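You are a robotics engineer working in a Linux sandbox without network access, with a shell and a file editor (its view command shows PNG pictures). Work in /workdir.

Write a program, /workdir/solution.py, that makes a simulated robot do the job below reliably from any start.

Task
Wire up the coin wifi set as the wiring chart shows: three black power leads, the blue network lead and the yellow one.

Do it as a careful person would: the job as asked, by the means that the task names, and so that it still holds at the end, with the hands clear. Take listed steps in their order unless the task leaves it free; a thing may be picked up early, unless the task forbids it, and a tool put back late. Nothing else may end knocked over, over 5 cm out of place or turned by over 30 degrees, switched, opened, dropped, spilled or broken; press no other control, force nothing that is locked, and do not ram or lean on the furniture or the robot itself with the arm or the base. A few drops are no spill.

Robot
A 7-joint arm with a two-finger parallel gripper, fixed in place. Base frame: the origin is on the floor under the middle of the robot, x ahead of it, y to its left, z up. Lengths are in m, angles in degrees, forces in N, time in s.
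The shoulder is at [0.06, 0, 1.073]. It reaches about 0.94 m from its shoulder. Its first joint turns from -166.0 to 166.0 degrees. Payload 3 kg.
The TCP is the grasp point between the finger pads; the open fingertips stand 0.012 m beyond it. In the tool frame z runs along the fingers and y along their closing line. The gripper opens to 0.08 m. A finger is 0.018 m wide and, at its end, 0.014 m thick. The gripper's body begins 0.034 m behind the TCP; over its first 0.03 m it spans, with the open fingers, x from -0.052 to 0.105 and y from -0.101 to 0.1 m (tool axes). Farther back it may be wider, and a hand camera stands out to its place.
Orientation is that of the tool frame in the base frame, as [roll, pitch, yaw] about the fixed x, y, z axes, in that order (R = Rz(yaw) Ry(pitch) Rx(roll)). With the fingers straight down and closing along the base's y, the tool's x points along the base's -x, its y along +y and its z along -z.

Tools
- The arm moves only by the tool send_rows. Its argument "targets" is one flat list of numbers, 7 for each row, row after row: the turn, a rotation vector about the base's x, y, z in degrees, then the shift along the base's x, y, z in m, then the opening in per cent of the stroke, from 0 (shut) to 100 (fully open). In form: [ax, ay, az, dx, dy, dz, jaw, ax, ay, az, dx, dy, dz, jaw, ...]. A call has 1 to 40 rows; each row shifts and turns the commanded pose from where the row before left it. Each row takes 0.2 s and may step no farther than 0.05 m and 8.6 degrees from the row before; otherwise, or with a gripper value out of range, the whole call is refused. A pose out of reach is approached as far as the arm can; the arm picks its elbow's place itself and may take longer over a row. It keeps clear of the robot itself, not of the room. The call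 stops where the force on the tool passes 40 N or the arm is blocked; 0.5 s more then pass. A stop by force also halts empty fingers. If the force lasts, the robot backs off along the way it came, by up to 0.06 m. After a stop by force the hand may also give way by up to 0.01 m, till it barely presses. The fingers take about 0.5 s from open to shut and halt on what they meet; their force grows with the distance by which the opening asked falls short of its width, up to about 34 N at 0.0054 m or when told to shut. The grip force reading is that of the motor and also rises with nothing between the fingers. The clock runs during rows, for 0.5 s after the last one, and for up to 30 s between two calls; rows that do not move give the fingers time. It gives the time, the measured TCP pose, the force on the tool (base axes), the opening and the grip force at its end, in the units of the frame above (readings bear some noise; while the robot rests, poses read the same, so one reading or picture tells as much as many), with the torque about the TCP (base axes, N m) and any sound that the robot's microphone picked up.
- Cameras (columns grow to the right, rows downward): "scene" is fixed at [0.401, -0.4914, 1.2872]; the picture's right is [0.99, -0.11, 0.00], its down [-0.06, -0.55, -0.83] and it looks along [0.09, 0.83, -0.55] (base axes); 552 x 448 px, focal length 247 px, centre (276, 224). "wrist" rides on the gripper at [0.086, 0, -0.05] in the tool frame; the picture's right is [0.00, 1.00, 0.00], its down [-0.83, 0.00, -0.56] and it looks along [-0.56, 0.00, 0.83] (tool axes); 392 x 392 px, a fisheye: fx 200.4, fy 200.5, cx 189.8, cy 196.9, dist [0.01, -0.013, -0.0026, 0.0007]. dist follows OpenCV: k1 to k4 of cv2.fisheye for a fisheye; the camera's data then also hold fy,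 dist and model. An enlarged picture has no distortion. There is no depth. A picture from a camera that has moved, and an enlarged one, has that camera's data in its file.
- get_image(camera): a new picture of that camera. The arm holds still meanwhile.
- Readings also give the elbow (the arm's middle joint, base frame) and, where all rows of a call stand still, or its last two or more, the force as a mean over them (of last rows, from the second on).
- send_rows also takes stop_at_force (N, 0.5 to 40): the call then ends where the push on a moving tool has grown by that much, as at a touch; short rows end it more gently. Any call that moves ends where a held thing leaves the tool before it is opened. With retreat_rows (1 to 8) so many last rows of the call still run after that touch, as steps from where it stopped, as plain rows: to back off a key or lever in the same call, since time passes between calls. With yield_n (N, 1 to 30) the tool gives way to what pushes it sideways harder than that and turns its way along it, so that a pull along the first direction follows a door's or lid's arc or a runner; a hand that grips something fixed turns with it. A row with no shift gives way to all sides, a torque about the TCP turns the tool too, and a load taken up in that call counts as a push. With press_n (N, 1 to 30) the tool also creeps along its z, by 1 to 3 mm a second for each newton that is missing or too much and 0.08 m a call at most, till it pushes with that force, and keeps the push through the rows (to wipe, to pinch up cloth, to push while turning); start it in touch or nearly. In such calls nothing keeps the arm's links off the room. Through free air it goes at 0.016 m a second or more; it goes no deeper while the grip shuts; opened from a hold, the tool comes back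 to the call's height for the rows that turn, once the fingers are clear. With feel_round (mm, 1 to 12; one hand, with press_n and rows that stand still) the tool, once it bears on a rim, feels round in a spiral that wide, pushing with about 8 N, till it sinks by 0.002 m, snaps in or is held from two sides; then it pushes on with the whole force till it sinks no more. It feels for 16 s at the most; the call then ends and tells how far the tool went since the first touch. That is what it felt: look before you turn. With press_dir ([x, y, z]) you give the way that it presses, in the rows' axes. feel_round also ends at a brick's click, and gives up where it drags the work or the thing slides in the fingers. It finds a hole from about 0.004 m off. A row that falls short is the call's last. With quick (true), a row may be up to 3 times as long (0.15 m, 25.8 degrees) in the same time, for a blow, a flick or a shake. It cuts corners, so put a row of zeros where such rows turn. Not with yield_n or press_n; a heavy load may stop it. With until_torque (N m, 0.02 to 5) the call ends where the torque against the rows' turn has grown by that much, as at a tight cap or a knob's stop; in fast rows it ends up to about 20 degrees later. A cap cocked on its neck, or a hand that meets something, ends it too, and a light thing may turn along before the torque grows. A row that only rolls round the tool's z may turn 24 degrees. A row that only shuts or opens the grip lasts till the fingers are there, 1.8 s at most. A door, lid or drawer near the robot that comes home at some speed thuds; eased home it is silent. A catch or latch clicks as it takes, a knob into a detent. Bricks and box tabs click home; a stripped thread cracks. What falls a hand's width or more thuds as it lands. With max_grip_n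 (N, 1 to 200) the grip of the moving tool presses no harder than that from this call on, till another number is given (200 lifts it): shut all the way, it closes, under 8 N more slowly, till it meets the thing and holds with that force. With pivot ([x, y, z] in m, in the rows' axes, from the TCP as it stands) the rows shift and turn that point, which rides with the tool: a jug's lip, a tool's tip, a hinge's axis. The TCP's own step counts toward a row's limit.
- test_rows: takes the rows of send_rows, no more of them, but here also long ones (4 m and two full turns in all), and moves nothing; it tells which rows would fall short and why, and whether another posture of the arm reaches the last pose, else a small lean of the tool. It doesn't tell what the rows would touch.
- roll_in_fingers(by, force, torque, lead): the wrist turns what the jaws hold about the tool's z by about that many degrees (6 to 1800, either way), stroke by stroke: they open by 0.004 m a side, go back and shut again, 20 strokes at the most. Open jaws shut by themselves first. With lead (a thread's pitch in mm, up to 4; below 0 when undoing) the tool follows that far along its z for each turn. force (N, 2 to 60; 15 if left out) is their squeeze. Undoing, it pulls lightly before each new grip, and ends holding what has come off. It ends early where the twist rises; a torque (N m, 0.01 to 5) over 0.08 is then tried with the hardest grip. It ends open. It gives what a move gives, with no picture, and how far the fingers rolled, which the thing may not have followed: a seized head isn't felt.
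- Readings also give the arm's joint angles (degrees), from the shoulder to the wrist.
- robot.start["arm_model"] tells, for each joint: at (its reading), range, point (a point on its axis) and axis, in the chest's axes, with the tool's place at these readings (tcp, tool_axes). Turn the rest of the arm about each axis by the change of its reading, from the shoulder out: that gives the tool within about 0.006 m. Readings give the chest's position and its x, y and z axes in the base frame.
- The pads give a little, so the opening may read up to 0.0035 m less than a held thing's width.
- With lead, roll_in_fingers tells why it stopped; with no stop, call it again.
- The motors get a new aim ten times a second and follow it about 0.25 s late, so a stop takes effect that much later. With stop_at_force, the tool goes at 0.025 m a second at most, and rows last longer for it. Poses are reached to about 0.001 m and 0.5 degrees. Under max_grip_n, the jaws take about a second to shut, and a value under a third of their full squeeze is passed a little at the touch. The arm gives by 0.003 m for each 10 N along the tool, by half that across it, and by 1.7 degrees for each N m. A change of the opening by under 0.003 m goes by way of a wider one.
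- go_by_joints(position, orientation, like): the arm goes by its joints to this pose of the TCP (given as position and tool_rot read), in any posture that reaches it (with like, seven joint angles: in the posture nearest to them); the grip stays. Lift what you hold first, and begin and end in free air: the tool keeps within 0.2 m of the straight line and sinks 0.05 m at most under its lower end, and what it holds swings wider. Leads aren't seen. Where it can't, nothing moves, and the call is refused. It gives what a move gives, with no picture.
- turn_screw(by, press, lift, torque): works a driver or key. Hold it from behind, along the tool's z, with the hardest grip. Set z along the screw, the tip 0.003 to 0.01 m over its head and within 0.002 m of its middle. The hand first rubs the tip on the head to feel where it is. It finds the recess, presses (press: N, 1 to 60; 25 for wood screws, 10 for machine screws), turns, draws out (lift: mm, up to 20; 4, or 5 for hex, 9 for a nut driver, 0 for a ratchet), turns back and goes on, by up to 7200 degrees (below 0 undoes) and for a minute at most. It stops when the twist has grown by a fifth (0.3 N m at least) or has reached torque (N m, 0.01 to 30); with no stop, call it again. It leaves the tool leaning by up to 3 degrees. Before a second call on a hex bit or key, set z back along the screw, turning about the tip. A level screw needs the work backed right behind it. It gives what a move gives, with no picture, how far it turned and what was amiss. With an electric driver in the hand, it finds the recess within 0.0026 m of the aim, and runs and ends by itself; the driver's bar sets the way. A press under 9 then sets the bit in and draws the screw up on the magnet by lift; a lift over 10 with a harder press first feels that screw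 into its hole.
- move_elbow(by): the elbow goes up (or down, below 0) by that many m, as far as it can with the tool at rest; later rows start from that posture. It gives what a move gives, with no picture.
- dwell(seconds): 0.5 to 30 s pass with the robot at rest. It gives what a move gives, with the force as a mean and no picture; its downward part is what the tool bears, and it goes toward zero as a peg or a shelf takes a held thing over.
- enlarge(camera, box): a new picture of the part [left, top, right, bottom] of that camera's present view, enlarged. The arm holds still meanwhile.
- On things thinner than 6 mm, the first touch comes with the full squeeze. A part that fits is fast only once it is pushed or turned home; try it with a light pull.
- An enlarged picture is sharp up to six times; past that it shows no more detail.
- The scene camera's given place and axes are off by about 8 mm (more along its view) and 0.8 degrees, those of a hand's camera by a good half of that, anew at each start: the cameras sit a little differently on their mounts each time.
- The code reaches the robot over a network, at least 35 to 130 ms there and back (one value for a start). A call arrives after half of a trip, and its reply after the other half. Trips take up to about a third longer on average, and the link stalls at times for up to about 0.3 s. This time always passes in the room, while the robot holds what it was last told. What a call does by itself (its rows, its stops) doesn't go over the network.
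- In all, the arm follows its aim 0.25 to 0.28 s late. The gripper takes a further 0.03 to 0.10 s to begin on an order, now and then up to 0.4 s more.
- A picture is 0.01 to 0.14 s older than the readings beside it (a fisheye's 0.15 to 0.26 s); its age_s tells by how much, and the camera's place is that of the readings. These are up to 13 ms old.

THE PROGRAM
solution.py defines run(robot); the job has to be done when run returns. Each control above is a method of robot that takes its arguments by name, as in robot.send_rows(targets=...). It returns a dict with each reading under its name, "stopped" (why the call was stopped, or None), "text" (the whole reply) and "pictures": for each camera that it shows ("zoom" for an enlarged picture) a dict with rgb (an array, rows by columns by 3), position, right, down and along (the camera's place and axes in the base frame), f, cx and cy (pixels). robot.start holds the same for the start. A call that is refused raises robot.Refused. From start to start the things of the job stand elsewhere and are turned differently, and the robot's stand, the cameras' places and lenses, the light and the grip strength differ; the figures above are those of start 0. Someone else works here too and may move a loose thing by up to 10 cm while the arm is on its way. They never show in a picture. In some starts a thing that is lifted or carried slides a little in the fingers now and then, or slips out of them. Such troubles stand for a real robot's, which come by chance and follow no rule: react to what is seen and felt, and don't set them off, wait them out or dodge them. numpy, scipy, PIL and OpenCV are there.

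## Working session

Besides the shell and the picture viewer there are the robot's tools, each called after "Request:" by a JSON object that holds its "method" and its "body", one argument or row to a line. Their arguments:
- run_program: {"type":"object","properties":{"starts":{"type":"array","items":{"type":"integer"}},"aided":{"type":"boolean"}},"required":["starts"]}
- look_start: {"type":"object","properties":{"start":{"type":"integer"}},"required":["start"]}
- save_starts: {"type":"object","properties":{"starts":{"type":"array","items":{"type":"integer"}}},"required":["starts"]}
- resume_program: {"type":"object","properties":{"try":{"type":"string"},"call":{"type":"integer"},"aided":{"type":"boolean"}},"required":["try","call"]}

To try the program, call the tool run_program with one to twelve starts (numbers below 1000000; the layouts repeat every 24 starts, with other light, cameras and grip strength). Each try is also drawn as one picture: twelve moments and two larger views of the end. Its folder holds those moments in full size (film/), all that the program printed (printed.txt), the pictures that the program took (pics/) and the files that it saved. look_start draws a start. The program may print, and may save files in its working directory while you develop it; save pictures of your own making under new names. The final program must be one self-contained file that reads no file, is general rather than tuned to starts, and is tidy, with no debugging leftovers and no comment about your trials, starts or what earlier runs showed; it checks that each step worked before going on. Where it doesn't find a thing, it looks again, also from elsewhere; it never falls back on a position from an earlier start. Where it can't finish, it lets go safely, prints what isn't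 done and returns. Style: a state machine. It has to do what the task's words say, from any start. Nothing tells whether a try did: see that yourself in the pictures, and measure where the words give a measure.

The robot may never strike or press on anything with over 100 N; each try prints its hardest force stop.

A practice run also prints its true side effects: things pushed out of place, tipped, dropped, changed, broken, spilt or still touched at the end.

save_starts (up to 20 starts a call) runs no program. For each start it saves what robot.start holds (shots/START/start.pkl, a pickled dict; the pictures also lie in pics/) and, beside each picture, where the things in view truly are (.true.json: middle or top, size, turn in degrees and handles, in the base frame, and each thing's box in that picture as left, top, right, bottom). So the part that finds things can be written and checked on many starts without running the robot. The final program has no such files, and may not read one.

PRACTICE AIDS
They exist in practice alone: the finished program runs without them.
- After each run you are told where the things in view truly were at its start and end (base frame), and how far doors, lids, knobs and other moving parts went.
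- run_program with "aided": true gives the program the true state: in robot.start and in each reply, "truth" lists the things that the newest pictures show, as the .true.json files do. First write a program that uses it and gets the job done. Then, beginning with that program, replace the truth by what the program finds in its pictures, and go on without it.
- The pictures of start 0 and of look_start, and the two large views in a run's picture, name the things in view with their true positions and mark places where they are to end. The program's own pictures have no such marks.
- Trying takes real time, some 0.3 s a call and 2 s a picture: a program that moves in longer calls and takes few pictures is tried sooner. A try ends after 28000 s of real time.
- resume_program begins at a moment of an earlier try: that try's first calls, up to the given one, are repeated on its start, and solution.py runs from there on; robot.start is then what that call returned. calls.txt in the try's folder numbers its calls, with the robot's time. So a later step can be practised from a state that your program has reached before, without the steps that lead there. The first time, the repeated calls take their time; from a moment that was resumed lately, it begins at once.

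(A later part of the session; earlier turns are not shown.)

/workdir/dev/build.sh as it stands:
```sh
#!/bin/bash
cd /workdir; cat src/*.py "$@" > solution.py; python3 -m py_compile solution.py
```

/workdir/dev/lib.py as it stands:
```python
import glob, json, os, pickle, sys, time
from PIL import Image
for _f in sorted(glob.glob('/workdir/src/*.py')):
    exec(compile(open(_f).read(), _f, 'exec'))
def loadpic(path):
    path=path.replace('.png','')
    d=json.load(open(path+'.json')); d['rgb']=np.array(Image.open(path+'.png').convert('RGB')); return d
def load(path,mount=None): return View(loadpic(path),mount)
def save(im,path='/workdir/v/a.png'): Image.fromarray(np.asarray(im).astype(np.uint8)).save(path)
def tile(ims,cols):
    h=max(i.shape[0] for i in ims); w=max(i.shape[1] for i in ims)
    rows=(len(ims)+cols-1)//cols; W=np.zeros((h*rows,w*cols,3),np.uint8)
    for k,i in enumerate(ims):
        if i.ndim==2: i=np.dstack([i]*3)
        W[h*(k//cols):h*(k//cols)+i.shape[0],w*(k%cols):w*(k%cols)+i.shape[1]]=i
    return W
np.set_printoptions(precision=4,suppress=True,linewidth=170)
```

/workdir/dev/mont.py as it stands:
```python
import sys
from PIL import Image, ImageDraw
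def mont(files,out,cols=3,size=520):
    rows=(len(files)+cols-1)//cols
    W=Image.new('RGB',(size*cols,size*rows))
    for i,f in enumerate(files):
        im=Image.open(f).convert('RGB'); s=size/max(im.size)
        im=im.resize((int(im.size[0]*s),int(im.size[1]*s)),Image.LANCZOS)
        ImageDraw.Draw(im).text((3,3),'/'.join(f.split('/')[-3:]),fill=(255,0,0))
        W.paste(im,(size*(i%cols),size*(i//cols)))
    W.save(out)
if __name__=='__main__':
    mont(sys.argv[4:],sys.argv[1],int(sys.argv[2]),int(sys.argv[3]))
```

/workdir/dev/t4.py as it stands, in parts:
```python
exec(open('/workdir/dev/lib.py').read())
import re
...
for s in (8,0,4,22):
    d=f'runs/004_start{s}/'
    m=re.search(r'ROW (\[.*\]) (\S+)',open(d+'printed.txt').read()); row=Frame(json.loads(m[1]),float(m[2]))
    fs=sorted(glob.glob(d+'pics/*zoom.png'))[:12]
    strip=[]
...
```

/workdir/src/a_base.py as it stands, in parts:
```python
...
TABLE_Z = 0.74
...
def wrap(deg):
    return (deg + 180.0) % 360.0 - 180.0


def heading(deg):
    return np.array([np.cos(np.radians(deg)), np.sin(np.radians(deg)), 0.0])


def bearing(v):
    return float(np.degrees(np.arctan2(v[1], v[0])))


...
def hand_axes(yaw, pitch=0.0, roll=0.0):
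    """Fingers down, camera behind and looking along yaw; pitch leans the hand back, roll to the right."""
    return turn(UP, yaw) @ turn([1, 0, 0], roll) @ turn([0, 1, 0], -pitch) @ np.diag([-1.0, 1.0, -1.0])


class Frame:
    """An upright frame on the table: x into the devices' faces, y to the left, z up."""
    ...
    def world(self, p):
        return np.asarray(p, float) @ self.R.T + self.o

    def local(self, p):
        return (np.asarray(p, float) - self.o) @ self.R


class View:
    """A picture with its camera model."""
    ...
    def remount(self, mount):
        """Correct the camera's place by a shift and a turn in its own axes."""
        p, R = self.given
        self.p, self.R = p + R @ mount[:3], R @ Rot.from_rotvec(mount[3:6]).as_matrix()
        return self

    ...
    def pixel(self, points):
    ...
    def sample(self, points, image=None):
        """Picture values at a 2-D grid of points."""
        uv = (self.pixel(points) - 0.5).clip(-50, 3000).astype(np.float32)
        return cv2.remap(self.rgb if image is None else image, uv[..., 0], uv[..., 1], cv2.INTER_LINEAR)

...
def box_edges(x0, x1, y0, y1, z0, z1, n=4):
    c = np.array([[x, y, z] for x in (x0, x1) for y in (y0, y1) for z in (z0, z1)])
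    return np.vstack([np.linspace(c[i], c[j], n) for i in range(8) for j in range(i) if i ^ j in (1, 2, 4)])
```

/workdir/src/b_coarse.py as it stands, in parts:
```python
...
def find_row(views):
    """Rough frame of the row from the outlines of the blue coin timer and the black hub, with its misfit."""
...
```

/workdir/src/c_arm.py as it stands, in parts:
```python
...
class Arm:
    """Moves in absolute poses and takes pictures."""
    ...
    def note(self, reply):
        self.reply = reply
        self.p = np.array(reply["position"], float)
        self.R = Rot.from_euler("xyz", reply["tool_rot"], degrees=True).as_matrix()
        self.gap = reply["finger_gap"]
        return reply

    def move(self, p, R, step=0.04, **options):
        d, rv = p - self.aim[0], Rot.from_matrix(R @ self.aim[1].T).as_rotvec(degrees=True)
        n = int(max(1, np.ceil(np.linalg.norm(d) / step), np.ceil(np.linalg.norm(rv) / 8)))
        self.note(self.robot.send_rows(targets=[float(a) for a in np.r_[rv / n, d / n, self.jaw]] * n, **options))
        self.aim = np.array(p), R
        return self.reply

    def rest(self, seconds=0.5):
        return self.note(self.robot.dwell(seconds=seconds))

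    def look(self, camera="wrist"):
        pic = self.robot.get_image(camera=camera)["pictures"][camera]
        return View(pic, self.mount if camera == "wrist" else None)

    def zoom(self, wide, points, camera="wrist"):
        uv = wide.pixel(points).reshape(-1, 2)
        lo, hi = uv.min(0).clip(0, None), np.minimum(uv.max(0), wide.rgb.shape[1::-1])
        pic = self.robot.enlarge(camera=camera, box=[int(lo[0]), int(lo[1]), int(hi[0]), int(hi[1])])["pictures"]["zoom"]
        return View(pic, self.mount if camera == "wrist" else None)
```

View /workdir/v/a.png

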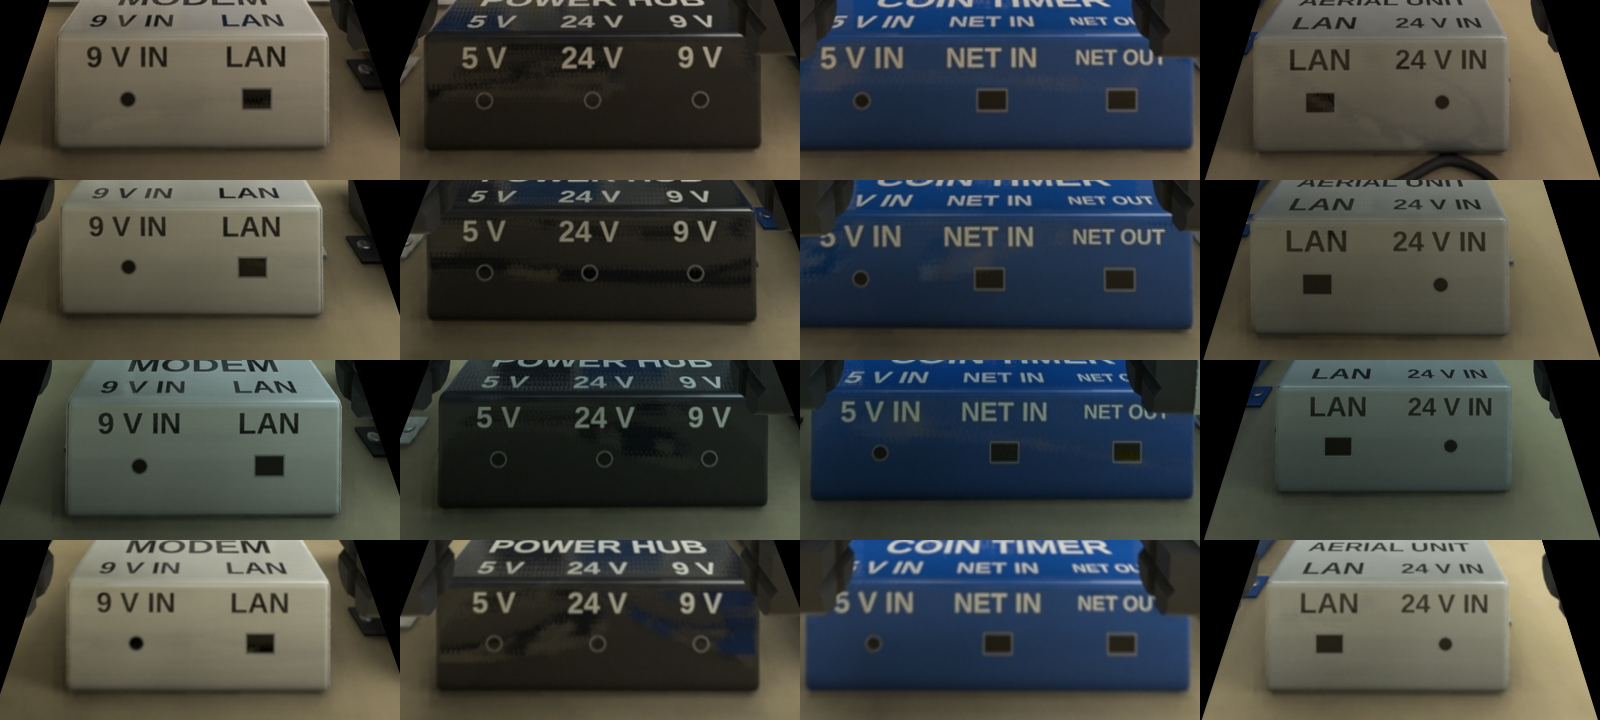

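```bash
cd /workdir; cat > src/d_sockets.py <<'EOF'


# ---------------------------------------------------------------- sockets

# The set, left to right: each socket's kind and its place along the row.
SOCKETS = {
    "modem 9 V": ("power", 0.450), "modem LAN": ("net", 0.388),
    "hub 5 V": ("power", 0.277), "hub 24 V": ("power", 0.225), "hub 9 V": ("power", 0.173),
    "timer 5 V": ("power", 0.062), "timer NET IN": ("net", 0.0), "timer NET OUT": ("net", -0.062),
    "aerial LAN": ("net", -0.170), "aerial 24 V": ("power", -0.230),
}
SOCKET_Z = 0.025
HOLE = {"power": (0.0035, 0.0035), "net": (0.0068, 0.0047)}      # half width and half height


def hole_outline(kind):
    """Points on a hole's edge with their outward normals, side by side in four equal groups."""
    a, b = HOLE[kind]
    if kind == "power":
        t = np.radians(np.arange(32) * 11.25 - 39.375)
        normals = np.c_[np.cos(t), np.sin(t)]
        return normals * a, normals
    normals = np.repeat([[1.0, 0], [0, 1], [-1, 0], [0, -1]], 8, axis=0)
    along = np.tile(np.linspace(-0.75, 0.75, 8), 4)[:, None] * normals[:, ::-1]
    return (normals + along) * [a, b], normals


def face_picture(view, row, centre, half, res):
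    """Log brightness of the face plane round centre (row frame): columns run along y, rows along z."""
    ny, nz = int(half[0] / res), int(half[1] / res)
    y, z = np.meshgrid(np.arange(-ny, ny + 1) * res, np.arange(-nz, nz + 1) * res)
    light = view.rgb[..., :2].astype(np.float32) @ np.float32([0.7, 0.3])
    return view.sample(row.world(centre + np.stack([0 * y, y, z], -1)), light), np.array([ny, nz])


def hole_response(face, kind, res):
    """How well a dark hole with a lighter rim fits at each pixel, judged by its weakest side."""
    g = cv2.GaussianBlur(np.log(face + 12), (0, 0), 0.0003 / res)
    gy, gz = (cv2.Sobel(g, cv2.CV_32F, *d, scale=0.000125 / res) for d in ((1, 0), (0, 1)))
    points, normals = hole_outline(kind)
    sides, r = [], int(0.008 / res)
    for side in np.arange(32).reshape(4, 8):
        slope = normals[side].mean(0)
        kernel = np.zeros((2 * r + 1, 2 * r + 1), np.float32)
        np.add.at(kernel, tuple(np.round(points[side] / res + r).astype(int).T[::-1]), 1 / 8)
        edge = cv2.filter2D(float(slope[0]) * gy + float(slope[1]) * gz, -1, kernel)
        sides.append(cv2.dilate(edge, np.ones((3, 3))))
    return 0.75 * np.min(sides, axis=0) + 0.25 * np.mean(sides, axis=0)


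def centre_hole(view, row, centre, kind):
    """The hole's middle on the face plane from its edge, to a fraction of a pixel; None if no edge fits."""
    res = 0.0001
    face, mid = face_picture(view, row, centre, (0.010, 0.008), res)
    face = cv2.GaussianBlur(face, (0, 0), 1.5)
    points, normals = hole_outline(kind)
    t = np.arange(-14, 15) * res
    at = (points[:, None] + normals[:, None] * t[:, None]) / res + mid
    slope = np.gradient(ndimage.map_coordinates(face, [at[..., 1], at[..., 0]], order=1), axis=1)
    weight = np.maximum(slope - 0.6 * slope.max(1, keepdims=True), 0) + 1e-9
    edge = (weight * t).sum(1) / weight.sum(1)
    A = np.c_[normals, normals ** 2]
    fit = least_squares(lambda q: (A @ q - edge) / 0.00015, np.zeros(4), loss="cauchy", x_scale=0.001)
    if np.mean(abs(fit.fun) < 2) < 0.75:
        return None
    return centre + np.r_[0, fit.x[:2]]


def find_sockets(view, row, expected, reach):
    """Pixels of the sockets of one device, each within reach of its expected place (row frame)."""
    res, maps = 0.0004, {}
    for name, centre in expected.items():
        face, mid = face_picture(view, row, centre, (reach + 0.012, reach + 0.010), res)
        maps[name] = hole_response(face, SOCKETS[name][0], res)
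    total = sum(np.sqrt(cv2.dilate(m, np.ones((11, 11))).clip(0, 0.6)) for m in maps.values())
    y, z = np.meshgrid(np.arange(total.shape[1]) - mid[0], np.arange(total.shape[0]) - mid[1])
    total[np.maximum(abs(y), abs(z)) > reach / res] = 0
    best = np.unravel_index(cv2.GaussianBlur(total, (0, 0), 2).argmax(), total.shape)
    found = {}
    for name, m in maps.items():
        m = np.where(np.hypot(y - y[best], z - z[best]) < 0.005 / res, cv2.GaussianBlur(m, (0, 0), 1), 0)
        k = np.unravel_index(m.argmax(), m.shape)
        centre = expected[name] + np.array([0, y[k], z[k]]) * res
        for _ in range(2):
            if centre is not None:
                centre = centre_hole(view, row, centre, SOCKETS[name][0])
        if m[k] > 0.12 and centre is not None:
            found[name] = view.pixel(row.world(centre))
    return found
EOF
cat > dev/t5.py <<'EOF'
exec(open('/workdir/dev/lib.py').read())
import re
names=list(SOCKETS)
for s in (8,0,4,22):
    d=f'runs/004_start{s}/'
    m=re.search(r'ROW (\[.*\]) (\S+)',open(d+'printed.txt').read()); row=Frame(json.loads(m[1]),float(m[2]))
    fs=sorted(glob.glob(d+'pics/*zoom.png'))[:12]
    obs=[];t=time.time()
    for k,f in enumerate(fs):
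        dev=['modem','hub','timer','aerial'][k//3]
        v=load(f)
        r=find_sockets(v,row,{n:np.array([0,SOCKETS[n][1],SOCKET_Z]) for n in names if n.startswith(dev)},0.025)
        obs+=[(v,names.index(n),uv) for n,uv in r.items()]
    print(s,len(obs),time.time()-t)
    P0=row.world([[0,SOCKETS[n][1],SOCKET_Z] for n in names])
    for usef in (0,1):
        def res(q):
            P=q[7:].reshape(-1,3); out=[]
            for v,i,uv in obs:
                v.remount(q[:6]); e=(v.pixel(P[i])-[v.cx,v.cy])*(1+q[6]*usef)+[v.cx,v.cy]-uv
                out+=list(e/v.f*np.linalg.norm(P[i]-v.p)*1000)
            return np.r_[out,q[:3]*20,q[3:6]*10,q[6]]
        r=least_squares(res,np.r_[np.zeros(7),P0.ravel()],loss='soft_l1',f_scale=0.2,x_scale=0.001)
        P=r.x[7:].reshape(-1,3)
        fr=Frame(np.r_[P[6,:2],TABLE_Z],bearing(P[0]-P[9])-90)
        print('mount mm',r.x[:3]*1000,'deg',np.degrees(r.x[3:6]),'f',r.x[6].round(4),'rms',r.fun.std().round(3),abs(r.fun).max().round(2))
    print(fr.o,fr.yaw); print((fr.local(P).T*1000).round(1))
EOF
python3 dev/t5.py
```

```text
8 28 2.7518858909606934
mount mm [-3.1154  2.6958  7.4372] deg [0.0932 0.0381 0.444 ] f -0.0 rms 0.066 0.15
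mount mm [-3.108   2.6287  4.349 ] deg [-0.0779  0.0878  0.5146] f 0.0187 rms 0.065 0.15
[ 0.6105 -0.0637  0.74  ] 0.008591032852862668
[[  -0.     0.1   -0.1   -0.1    0.1   -0.3    0.     0.3   -0.2   -0. ]
 [ 449.9  390.1  274.7  224.9  175.    59.8    0.   -59.9 -177.2 -233. ]
 [  26.2   25.7   26.2   26.    25.6   26.6   26.1   25.5   26.1   25.7]]
0 26 1.7635400295257568
mount mm [0.5689 3.0625 7.9677] deg [-0.0013  0.4362  0.59  ] f -0.0 rms 0.072 0.2
mount mm [0.5179 3.0826 7.0627] deg [-0.0526  0.4608  0.6019] f 0.0055 rms 0.072 0.2
[0.5825 0.4202 0.74  ] 44.974453156114066
[[  -0.2   -0.4   -0.5   -0.4   -0.3   -0.2    0.    -0.1    0.    -0.2]
 [ 449.6  390.1  274.5  225.   175.2   59.6    0.   -59.6 -177.4 -232.9]
 [  27.4   27.3   27.6   27.5   27.2   27.5   27.2   27.    27.4   27.3]]
4 27 2.1034183502197266
mount mm [-1.6876  0.7649  2.9306] deg [-0.0897 -0.5483 -0.5394] f 0.0 rms 0.051 0.13
mount mm [-1.6228  0.7556  1.2553] deg [-0.1888 -0.5348 -0.5011] f 0.01 rms 0.051 0.13
[0.5816 0.4207 0.74  ] 44.94734063507053
[[  -0.3   -0.3   -0.4   -0.3   -0.3   -0.1    0.     0.1   -0.3   -0.3]
 [ 449.7  389.9  274.6  224.9  175.1   59.7    0.   -60.  -177.5 -233.2]
 [  26.4   26.5   26.7   26.7   26.8   26.6   26.7   26.7   26.7   26.8]]
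22 17 1.9222633838653564
mount mm [-0.3075  2.5688 -0.9826] deg [ 0.1044 -0.1266  0.0813] f -0.0 rms 0.044 0.13
mount mm [-0.3091  2.5725 -1.0517] deg [ 0.1009 -0.1253  0.0823] f 0.0004 rms 0.044 0.13
[0.6085 0.0855 0.74  ] -0.0029078213337641046
[[  -0.1   -0.1    9.6   -0.7    1.9   -0.2    0.     0.    -0.2   -0.1]
 [ 450.   389.6  271.5  223.8  172.6   63.8    0.   -60.4 -176.9 -233.2]
 [  24.2   24.    25.8   20.9   33.7   32.9   24.2   23.9   24.2   23.9]]
```

```bash
cd /workdir; sed -i 's/"modem LAN": ("net", 0.388)/"modem LAN": ("net", 0.390)/; s/("power", 0.277)/("power", 0.275)/; s/("power", 0.173)/("power", 0.175)/; s/("power", 0.062)/("power", 0.060)/; s/("net", -0.062)/("net", -0.060)/; s/("net", -0.170)/("net", -0.1775)/; s/("power", -0.230)/("power", -0.233)/' src/d_sockets.py
cat > dev/t6.py <<'EOF'
exec(open('/workdir/dev/lib.py').read())
CAL={8:([0.6105,-0.0637,0.741],0,[-3.1154,2.6958,7.4372],[0.0932,0.0381,0.444]),22:([0.6085,0.0855,0.739],0,[-0.3075,2.5688,-0.9826],[0.1044,-0.1266,0.0813])}
ims=[]
for s in (8,22):
    o,yaw,a,b=CAL[s]; row=Frame(o,yaw); m=np.r_[np.array(a)/1000,np.radians(b)]
    fs=sorted(glob.glob(f'runs/004_start{s}/pics/*zoom.png'))[:12]
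    for k,n in ((0,'modem 9 V'),(0,'modem LAN'),(3,'hub 24 V'),(4,'hub 5 V'),(6,'timer 5 V'),(6,'timer NET IN'),(9,'aerial LAN'),(9,'aerial 24 V')):
        v=load(fs[k],m); c=np.array([0,SOCKETS[n][1],.025])
        f,mid=face_picture(v,row,c,(.01,.01),.0001)
        ims.append((f/f.max()*255)[::-1,::-1])
        g,_=face_picture(v,row,c,(.02,.02),.0004)
        print(s,n,hole_response(g,SOCKETS[n][0],.0004)[40:60,40:60].max(),centre_hole(v,row,c,SOCKETS[n][0]))
A=tile(ims,8)
o,yaw,a,b=CAL[8]; m=np.r_[np.array(a)/1000,np.radians(b)]
ims=[]
for f,c in (('015',[.563,.165]),('018',[.553,.035]),('003',[.553,.035]),('003',[.445,.027])):
    v=load(f'runs/003_start8/pics/{f}_zoom',m)
    y,x=np.meshgrid(np.arange(-400,400)*.0001,np.arange(-150,150)*.0001)
    im=v.sample(np.stack([x+c[0],y+c[1],0*x+.746],-1)); im=(255*(im/255.)**.6).astype(np.uint8); im[:15,::50]=255; im[-15:,::100]=255; im[::50,:10]=255
    ims.append(im)
B=tile(ims,2)
save(np.vstack([A[:,:1600],B]))
EOF
python3 dev/t6.py
```

```text
8 modem 9 V 0.595735 [0.     0.4498 0.0245]
8 modem LAN 0.6893538 [0.     0.3897 0.0242]
8 hub 24 V 0.25520593 [0.     0.2247 0.0243]
8 hub 5 V 0.3103835 [0.     0.2745 0.0245]
8 timer 5 V 0.17480706 [0.     0.0601 0.0248]
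8 timer NET IN 0.38496208 [ 0.     -0.0002  0.0247]
8 aerial LAN 0.6765005 [ 0.     -0.1771  0.0245]
8 aerial 24 V 0.4683971 [ 0.     -0.2332  0.0243]
22 modem 9 V 0.58337104 [0.     0.4499 0.0252]
22 modem LAN 0.71204984 [0.     0.3896 0.025 ]
22 hub 24 V 0.18357357 [0.    0.225 0.025]
22 hub 5 V 0.15168378 [0.     0.2749 0.0252]
22 timer 5 V 0.104206264 [0.     0.0603 0.0252]
22 timer NET IN 0.26066524 [ 0.     -0.0001  0.0251]
22 aerial LAN 0.59046936 [ 0.     -0.1768  0.025 ]
22 aerial 24 V 0.3891551 [ 0.     -0.2332  0.0248]
```

View /workdir/v/a.png

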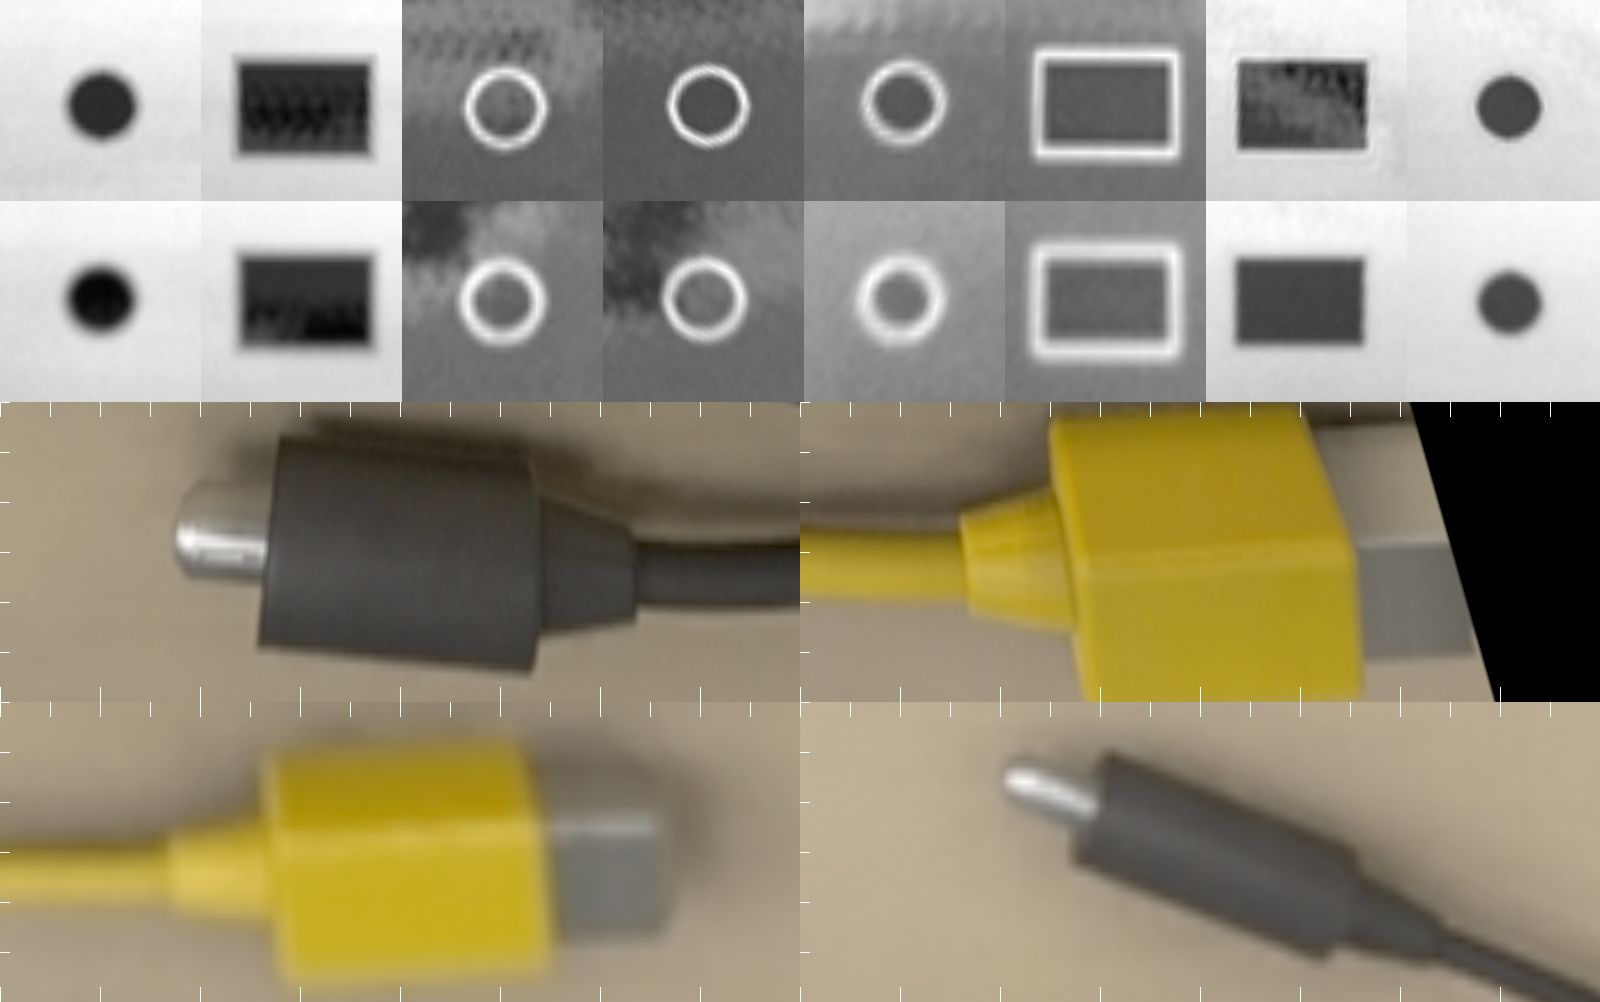

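```bash
cd /workdir; sed -i 's/m\[k\] > 0.12/m[k] > 0.06/; s/HOLE = {"power": (0.0035, 0.0035), "net": (0.0068, 0.0047)}/HOLE = {"power": (0.0033, 0.0033), "net": (0.0066, 0.0046)}/; s/("net", -0.1775)/("net", -0.177)/' src/d_sockets.py
cat >> src/d_sockets.py <<'EOF'


def socket_place(name):
    return np.array([0.0, SOCKETS[name][1], SOCKET_Z])


def adjust(sightings, row):
    """Row frame and camera mount that best explain the sockets' pixels; also the misses in mm."""
    def misses(q):
        frame, out = Frame(row.o + q[6:9], row.yaw + np.degrees(q[9])), []
        for view, name, uv in sightings:
            p = frame.world(socket_place(name))
            out.append((view.remount(q).pixel(p) - uv) / view.f * np.linalg.norm(p - view.p) * 1000)
        return frame, np.ravel(out)

    def residuals(q):
        frame, miss = misses(q)
        return np.r_[miss / 0.2, q[:3] / 0.005, q[3:6] / 0.01, (frame.o[2] - TABLE_Z) / 0.005]

    q = least_squares(residuals, np.zeros(10), loss="soft_l1", x_scale=0.001).x
    frame, miss = misses(q)
    return frame, q[:6], np.linalg.norm(miss.reshape(-1, 2), axis=1)
EOF
cat > dev/p_cal.py <<'EOF'

LOG=open('log.txt','w')
np.set_printoptions(precision=4,suppress=True,linewidth=170)
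def log(*a): print(*a,file=LOG,flush=True)
CAMERA=np.array([0.086,0,-0.05])
def survey(arm):
    robot=arm.robot
    row,f=find_row([View(robot.start['pictures'][c]) for c in ('wrist','scene')])
    arm.move(np.r_[arm.p[:2],1.1],arm.R)
    arm.move(row.world([-0.2,0.1,0.33]),hand_axes(row.yaw))
    row,f=find_row([arm.look()])
    sight=[]
    for cam,yaw,pitch,roll,devs in (
        ((-0.20,0.33,0.17),0,15,0,('modem','hub')),
        ((-0.15,0.28,0.19),40,-15,0,('modem',)),
        ((-0.15,0.28,0.17),-45,0,10,('hub',)),
        ((-0.17,0.10,0.12),0,20,-15,('hub','timer')),
        ((-0.17,-0.06,0.22),30,-15,0,('timer',)),
        ((-0.17,-0.10,0.15),-25,10,15,('timer','aerial'))):
        R=hand_axes(row.yaw+yaw,pitch,roll)
        arm.move(row.world(cam)-R@CAMERA,R); 
        wide=arm.look()
        for dev in devs:
            ex={n:socket_place(n) for n in SOCKETS if n.startswith(dev)}
            v=arm.zoom(wide,row.world([p+[0,a,b] for p in ex.values() for a in (-.025,.025) for b in (-.02,.02)]))
            r=find_sockets(v,row,ex,0.025)
            sight+=[(v,n,uv) for n,uv in r.items()]
            log(dev,len(r),len(ex))
    row,arm.mount,miss=adjust(sight,row)
    log('ROW',row.o.tolist(),row.yaw,'MOUNT',arm.mount.tolist(),miss.round(2))
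    return row
EOF
cat > dev/p_x1.py <<'EOF'

def run(robot):
    arm=Arm(robot)
    row=survey(arm)
    def st(tag):
        r=arm.reply
        log(tag,'p',row.local(arm.p)*1000,'err',(arm.p-arm.aim[0])@row.R*1000,'F',np.array(r['contact_force'])@row.R,'gap',arm.gap,r['grip_force'],r['stopped'],[l for l in r['text'].split('\n') if l.split(':')[0] not in ('clock','position','tool_rot','contact_force','ft_torque','finger_gap','grip_force','joint angles','elbow','chest position','chest axes') and not l.startswith('joints allow')])
    def fine(p,R):
        arm.move(p,R)
        for _ in range(2):
            e=p-arm.p
            if np.linalg.norm(e)<0.0005: break
            arm.move(arm.aim[0]+e,R)
    def truth(near):
        r=robot.get_image(camera='wrist')
        T=[t for t in r['truth'] if 'plug' in t['name']]
        return min(T,key=lambda t:np.linalg.norm(np.array(t['centre'])-near))
    def shots():
        w=arm.look(); arm.zoom(w,arm.p+box_edges(-.035,.03,-.02,.02,-.008,.016)@arm.R.T*[1,1,1])
        arm.zoom(sc,arm.p+box_edges(-.03,.03,-.03,.03,-.02,.02),'scene')
    sc=arm.look('scene')
    for near,sock in (([0.436,-0.074,0.746],'aerial 24 V'),([0.418,0.16,0.746],'timer NET IN')):
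        t=min([t for t in robot.start['truth'] if 'plug' in t['name']],key=lambda t:np.linalg.norm(np.array(t['centre'])-near))
        yaw=wrap(t['yaw']+90); c=np.array(t['centre']); R=hand_axes(yaw)
        g=c-0.002*heading(yaw)
        arm.jaw=35
        arm.move(g+[0,0,.10],R); fine(g+[0,0,.02],R); st('above')
        arm.move(arm.aim[0]-[0,0,.022],R,step=0.002,stop_at_force=3); st('touch')
        arm.rest(); st('rest')
        arm.note(robot.send_rows(targets=[0,0,0,0,0,0.001,35])); st('up1')
        arm.aim=arm.p,R
        arm.jaw=0; arm.move(arm.aim[0],R); st('shut'); log(truth(c)); pg=arm.p.copy(); shots()
        arm.move(arm.aim[0]+[0,0,.06],R); st('lift'); t=truth(arm.p); log(t,(np.array(t['centre'])-arm.p)@arm.R); shots()
        R=hand_axes(row.yaw)
        s=socket_place(sock)
        arm.move(row.world(s+[-.07,0,.05]),R); st('over')
        fine(row.world(s+[-.036,0,pg[2]-.746]),R); st('pre'); t=truth(arm.p); log(t,(np.array(t['centre'])-arm.p)@arm.R); shots()
        for k in range(12):
            arm.move(arm.aim[0]+row.R[:,0]*.002,R,step=0.001,stop_at_force=10); st('in')
            if arm.reply['stopped']: break
        shots()
        arm.note(robot.send_rows(targets=[0,0,0,0,0,0,0]*10,press_n=20,feel_round=4,press_dir=row.R[:,0].tolist())); st('feel')
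        arm.aim=arm.p,R
        t=truth(arm.p); log(t,row.local(t['centre'])); shots()
        arm.move(arm.aim[0]-row.R[:,0]*.004,R,step=0.001,stop_at_force=4); st('pull')
        arm.aim=arm.p,R
        arm.jaw=35; arm.move(arm.aim[0],R); st('open')
        arm.move(arm.aim[0]+[0,0,.06],R); st('up')
        t=truth(arm.p); log(t,row.local(t['centre'])); shots()
EOF
dev/build.sh dev/p_cal.py dev/p_x1.py
```

```text
(no output)
```

Request:
{"method": "run_program", "body": {
  "starts": [8],
  "aided": true
}}

```text
start 8: the program ran to its end; ended at 118 s after 128 calls; force stops 0; side effects: none; picture: runs/005_start8/film.png
truly, at the start (base frame, m): power lead middle [0.56, 0.326, 0.742]; power plug middle [0.523, 0.169, 0.746], turned 174.0 degrees; power plug middle [0.563, 0.165, 0.746], turned 174.0 degrees; power lead middle [0.53, -0.206, 0.742]; power plug middle [0.436, -0.074, 0.746], turned 30.0 degrees; power plug middle [0.459, -0.062, 0.746], turned 29.0 degrees; power lead middle [0.488, 0.179, 0.745]; power plug middle [0.407, 0.042, 0.746], turned 158.0 degrees; power plug middle [0.445, 0.027, 0.746], turned 158.0 degrees; blue network lead middle [0.399, 0.317, 0.742]; blue network plug middle [0.418, 0.16, 0.746], turned -166.0 degrees; blue network plug middle [0.457, 0.17, 0.746], turned -166.0 degrees; yellow network lead middle [0.539, -0.079, 0.743]; yellow network plug middle [0.513, 0.031, 0.746], turned 4.0 degrees; yellow network plug middle [0.553, 0.035, 0.746], turned 4.0 degrees
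truly, at the end (base frame, m): power lead middle [0.56, 0.326, 0.742]; power plug middle [0.523, 0.169, 0.746], turned 174.0 degrees; power plug middle [0.563, 0.165, 0.746], turned 174.0 degrees; power lead middle [0.53, -0.206, 0.742]; power plug middle [0.436, -0.074, 0.746], turned 30.0 degrees; power plug middle [0.459, -0.062, 0.746], turned 29.0 degrees; power lead middle [0.487, 0.178, 0.744]; power plug middle [0.407, 0.039, 0.746], turned 158.0 degrees; power plug middle [0.445, 0.027, 0.746], turned 158.0 degrees; blue network lead middle [0.404, 0.012, 0.747]; blue network plug middle [0.598, -0.065, 0.766], turned -90.0 degrees; blue network plug middle [0.474, 0.183, 0.746], turned -62.0 degrees; yellow network lead middle [0.539, -0.079, 0.743]; yellow network plug middle [0.513, 0.031, 0.746], turned 4.0 degrees; yellow network plug middle [0.553, 0.035, 0.746], turned 4.0 degrees
```

```bash
cd /workdir; cut -c1-330 runs/005_start8/log.txt; python3 dev/mont.py v/a.png 6 270 $(ls runs/005_start8/pics/*zoom.png | tail -24)
```

```text
modem 2 2
hub 3 3
modem 2 2
hub 3 3
hub 2 3
timer 0 3
timer 2 3
timer 2 3
aerial 2 2
ROW [0.6103173581813559, -0.06437355662964671, 0.7405401600025417] -0.0033186083941159003 MOUNT [-0.0029764062304491147, 0.0032635755799620557, 0.007237838965903846, 0.003983617143130779, -0.002543765817962531, 0.0047172368438235844] [0.64 0.46 0.21 0.14 0.14 0.13 0.07 0.2  0.11 0.21 0.08 0.19 0.16 0.33 0.47 0.16 0.23 0.23]
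above p [-172.9167  -10.9365   24.6598] err [ 1.7     0.5963 -1.2   ] F [-0.5 -0.5 -0.5] gap 0.0279 0.0 None []
touch p [-173.0167  -10.8365   23.6598] err [ 1.6     0.6962 19.8   ] F [0.1 0.4 0. ] gap 0.0279 0.1 stopped in row 3: the force on the tool changed by as much as was asked; the commanded pose now lies on the row's line, as far along as the tool got ["stopped in row 3: the force on the tool changed by as much as was asked; the c
rest p [-172.9167  -10.9365   23.7598] err [ 1.7     0.5963 19.9   ] F [-0.1  0.1 -0.7] gap 0.0279 0.1 None ['mean force: [0.16, 0.42, 0.3]']
up1 p [-173.2167  -10.8365   24.9598] err [ 1.4     0.6962 21.1   ] F [ 0.8 -0.5  0.3] gap 0.0279 0.1 None []
shut p [-173.2167  -10.8365   24.8598] err [ 0.   0.  -0.1] F [ 0.1  0.  -0.4] gap 0.0 27.9 None ['mean force: [0.13, -0.15, -0.1]']
{'name': 'power plug', 'centre': [0.436, -0.074, 0.746], 'size': [0.012, 0.012, 0.046], 'yaw': 30.0, 'tilt': 90, 'foot_top_z': [0.74, 0.752]}
lift p [-174.2167  -10.6365   83.5598] err [-1.      0.1999 -1.4   ] F [-0.1001  0.9    -0.4   ] gap 0.0 28.1 None []
{'name': 'power plug', 'centre': [0.436, -0.074, 0.746], 'size': [0.012, 0.012, 0.046], 'yaw': 30.0, 'tilt': 90, 'foot_top_z': [0.74, 0.752]} [-0.0009 -0.0004  0.0781]
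over p [ -69.5039 -232.1305   75.4598] err [0.4961 0.8695 0.4598] F [-0.0001  1.1     0.5   ] gap 0.0 27.6 None []
pre p [ -35.8038 -233.3285   44.3598] err [ 0.0923 -0.0571 -0.7803] F [-0.2 -0.6 -0.3] gap 0.0 27.8 None []
{'name': 'power plug', 'centre': [0.459, -0.062, 0.746], 'size': [0.012, 0.012, 0.046], 'yaw': 29.0, 'tilt': 90, 'foot_top_z': [0.74, 0.752]} [0.1155 0.2356 0.0397]
in p [ -33.8039 -233.1284   44.4598] err [ 0.0923  0.1431 -0.6803] F [-0.7  0.1  0.8] gap 0.0 28.0 None []
in p [ -31.9038 -233.3283   44.6598] err [-0.0077 -0.0568 -0.4803] F [0.8999 1.0001 0.1   ] gap 0.0 28.0 None []
in p [ -29.8038 -234.0282   44.5598] err [ 0.0923 -0.7567 -0.5803] F [-0.8  0.6 -0.3] gap 0.0 27.8 None []
in p [ -27.1038 -233.628    44.3598] err [ 0.7923 -0.3565 -0.7803] F [ 0.2 -0.8  0.4] gap 0.0 28.3 None []
in p [ -25.3038 -233.4279   44.5598] err [ 0.5923 -0.1564 -0.5803] F [0.2999 1.2    0.4   ] gap 0.0 27.9 None []
in p [ -22.7038 -233.3278   44.8598] err [ 1.1923 -0.0563 -0.2803] F [ 0.4  0.1 -0.4] gap 0.0 27.7 None []
in p [ -20.7038 -233.6276   44.7598] err [ 1.1923 -0.3562 -0.3803] F [-0.8  0.2  0. ] gap 0.0 27.5 None []
in p [ -18.4038 -234.2275   44.6598] err [ 1.4923 -0.956  -0.4803] F [0.8 0.6 0. ] gap 0.0 27.7 None []
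in p [ -15.5038 -234.2273   44.9598] err [ 2.3923 -0.9559 -0.1803] F [-0.3  0.8  0.1] gap 0.0 27.7 None []
in p [ -14.5038 -233.4273   44.9598] err [ 1.3923 -0.1558 -0.1803] F [-0.3  0.7 -0.7] gap 0.0 26.9 None []
in p [ -12.7038 -233.6272   44.9598] err [ 1.1923 -0.3557 -0.1803] F [-0.6 -0.4 -0.1] gap 0.0 27.9 None []
in p [  -9.7038 -233.627    44.8598] err [ 2.1923 -0.3555 -0.2803] F [ 0.7999  0.9    -1.    ] gap 0.0 28.0 None []
feel p [  -9.604  -231.327    45.7598] err [2.2922 1.9445 0.6197] F [-7.9001  0.8995  2.5   ] gap 0.0 27.7 None ['mean force: [-7.93, 0.77, 1.3]', 'the tool went since the first touch: [0.0001, 0.0024, 0.0009]']
{'name': 'yellow network plug', 'centre': [0.553, 0.035, 0.746], 'size': [0.015, 0.012, 0.05], 'yaw': 4.0, 'tilt': 90, 'foot_top_z': [0.74, 0.752]} [-0.0573  0.0994  0.0055]
pull p [  -9.604  -230.927    45.9598] err [4.  0.4 0.2] F [-2.6    -0.6002 -0.6   ] gap 0.0 27.7 stopped in row 2: the force on the tool changed by as much as was asked; the commanded pose now lies on the row's line, as far along as the tool got ["stopped in row 2: the force on the tool changed by as much as was asked; the comm
open p [  -9.5039 -231.927    46.0598] err [ 0.1001 -1.      0.1   ] F [ 0.7 -0.5 -0.1] gap 0.0281 0.0 None ['mean force: [-0.65, 0.12, -0.16]']
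up p [  -9.7039 -232.527   105.8598] err [-0.0999 -1.6    -0.1   ] F [-0.1 -0.4 -0.8] gap 0.0281 0.1 None []
{'name': 'yellow network plug', 'centre': [0.553, 0.035, 0.746], 'size': [0.015, 0.012, 0.05], 'yaw': 4.0, 'tilt': 90, 'foot_top_z': [0.74, 0.752]} [-0.0573  0.0994  0.0055]
above p [-192.7304  225.5624   25.9598] err [-0.5485  0.0782  0.7   ] F [ 0.1  0.1 -0.2] gap 0.0281 0.0 None []
touch p [-192.8304  224.4624   15.5598] err [-0.6484 -1.0218 12.3   ] F [ 0.5 -0.4  1.2] gap 0.0281 0.1 stopped in row 8: the force on the tool changed by as much as was asked; the commanded pose now lies on the row's line, as far along as the tool got ["stopped in row 8: the force on the tool changed by as much as was asked; th
rest p [-192.8304  224.4624   15.6598] err [-0.6484 -1.0218 12.4   ] F [-0.1 -0.4 -0.1] gap 0.0281 0.1 None ['mean force: [-0.04, 0.26, 0.43]']
up1 p [-192.8304  224.4624   15.6598] err [-0.6484 -1.0218 12.4   ] F [0.6 0.7 0.6] gap 0.0281 0.1 None []
shut p [-192.3304  224.7624   15.8598] err [0.5 0.3 0.2] F [-0.2  0.2 -0.4] gap 0.0141 35.9 None ['mean force: [0.07, -0.17, 0.35]']
{'name': 'blue network plug', 'centre': [0.418, 0.16, 0.746], 'size': [0.015, 0.012, 0.05], 'yaw': -166.0, 'tilt': 90, 'foot_top_z': [0.74, 0.753]}
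lift p [-193.1304  225.4624   76.4598] err [-0.3001  1.      0.8   ] F [-0.1 -0.4 -0.2] gap 0.0141 35.9 None []
{'name': 'blue network plug', 'centre': [0.417, 0.161, 0.807], 'size': [0.015, 0.012, 0.05], 'yaw': -166.0, 'tilt': 90, 'foot_top_z': [0.801, 0.813]} [-0.     -0.0002  0.01  ]
over p [-69.9173  -0.5305  75.9598] err [ 0.0827 -0.5305  0.9598] F [-0.8 -0.1 -0.9] gap 0.0141 35.9 None []
pre p [-36.0174   0.0715  35.1598] err [ 1.0479  0.2145 -0.2205] F [ 0.6001 -1.     -0.4   ] gap 0.0141 35.6 None []
{'name': 'blue network plug', 'centre': [0.575, -0.064, 0.766], 'size': [0.015, 0.012, 0.05], 'yaw': -90.0, 'tilt': 90, 'foot_top_z': [0.76, 0.772]} [-0.0007  0.0003  0.0097]
in p [-34.6174   0.2716  35.1598] err [ 0.4479  0.4146 -0.2205] F [ 0.2 -0.4 -1.1] gap 0.0141 36.1 None []
in p [-33.1174   0.8716  35.3598] err [-0.0521  1.0146 -0.0205] F [ 0.6 -0.4  0. ] gap 0.0141 36.2 None []
in p [-31.0174   0.2718  35.0598] err [ 0.0479  0.4148 -0.3205] F [-0.5 -0.   0.1] gap 0.0141 36.1 None []
in p [-28.1174   0.5719  35.7598] err [0.9479 0.7149 0.3795] F [-0.6  0.1  0.9] gap 0.0141 35.9 None []
in p [-26.8174   0.572   34.8598] err [ 0.2479  0.715  -0.5205] F [-0.3  0.2 -0.3] gap 0.0141 35.9 None []
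in p [-24.0174  -0.0278  35.3598] err [ 1.0479  0.1152 -0.0205] F [-0.9999 -1.7001  0.5   ] gap 0.0141 36.0 None []
in p [-22.9174  -0.1278  35.3598] err [ 0.1479  0.0152 -0.0205] F [-2.6999 -2.3002  0.9   ] gap 0.0141 36.2 None []
in p [-21.6173  -0.2277  35.5598] err [-0.5521 -0.0847  0.1795] F [-4.6999 -1.5003  1.5   ] gap 0.0141 36.2 None []
in p [-19.3173  -0.2276  35.5598] err [-0.2521 -0.0846  0.1795] F [-5.2998 -2.6003  1.1   ] gap 0.0141 35.9 None []
in p [-18.4174  -0.1275  35.2598] err [-1.3521  0.0155 -0.1205] F [-6.2999 -1.0004  3.    ] gap 0.0141 35.7 None []
in p [-17.2174  -0.0274  35.6598] err [-2.1521  0.1156  0.2795] F [-10.3998  -2.8006   2.6   ] gap 0.0141 36.2 None []
in p [-14.3173  -0.5273  35.4598] err [-1.2521 -0.3843  0.0795] F [-9.4999 -1.7006  2.6   ] gap 0.0141 36.4 None ['heard: snap']
feel p [-12.6173  -0.7272  35.6598] err [ 0.448  -0.5842  0.2795] F [-1.0999 -1.1001 -0.1   ] gap 0.0141 36.2 stopped in row 10: it sank and bears again, or is held from two sides; the commanded pose is now the measured one ['mean force: [-9.1, -0.55, 1.28]', 'the tool went since the first touch: [0.0016, -0.0005, 0.0001]', 'sto
{'name': 'blue network plug', 'centre': [0.598, -0.065, 0.766], 'size': [0.015, 0.012, 0.05], 'yaw': -90.0, 'tilt': 89, 'foot_top_z': [0.76, 0.772]} [-0.0123 -0.0006  0.0255]
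pull p [-12.6173  -0.7272  35.6598] err [4. 0. 0.] F [-0.1 -0.6  0.2] gap 0.0141 36.1 stopped in row 3: the force on the tool changed by as much as was asked; the commanded pose now lies on the row's line, as far along as the tool got ["stopped in row 3: the force on the tool changed by as much as was asked; the commanded pose n
open p [-12.6173  -0.7272  35.7598] err [0.  0.  0.1] F [ 0.  -0.8  0.2] gap 0.0281 0.0 None ['mean force: [0.04, 0.09, 0.02]']
up p [-12.3173  -0.3272  94.5598] err [ 0.3  0.4 -1.1] F [ 0.6 -0.4  0.5] gap 0.0281 0.0 None []
{'name': 'blue network plug', 'centre': [0.598, -0.065, 0.766], 'size': [0.015, 0.012, 0.05], 'yaw': -90.0, 'tilt': 90, 'foot_top_z': [0.76, 0.772]} [-0.0123 -0.0006  0.0255]
```

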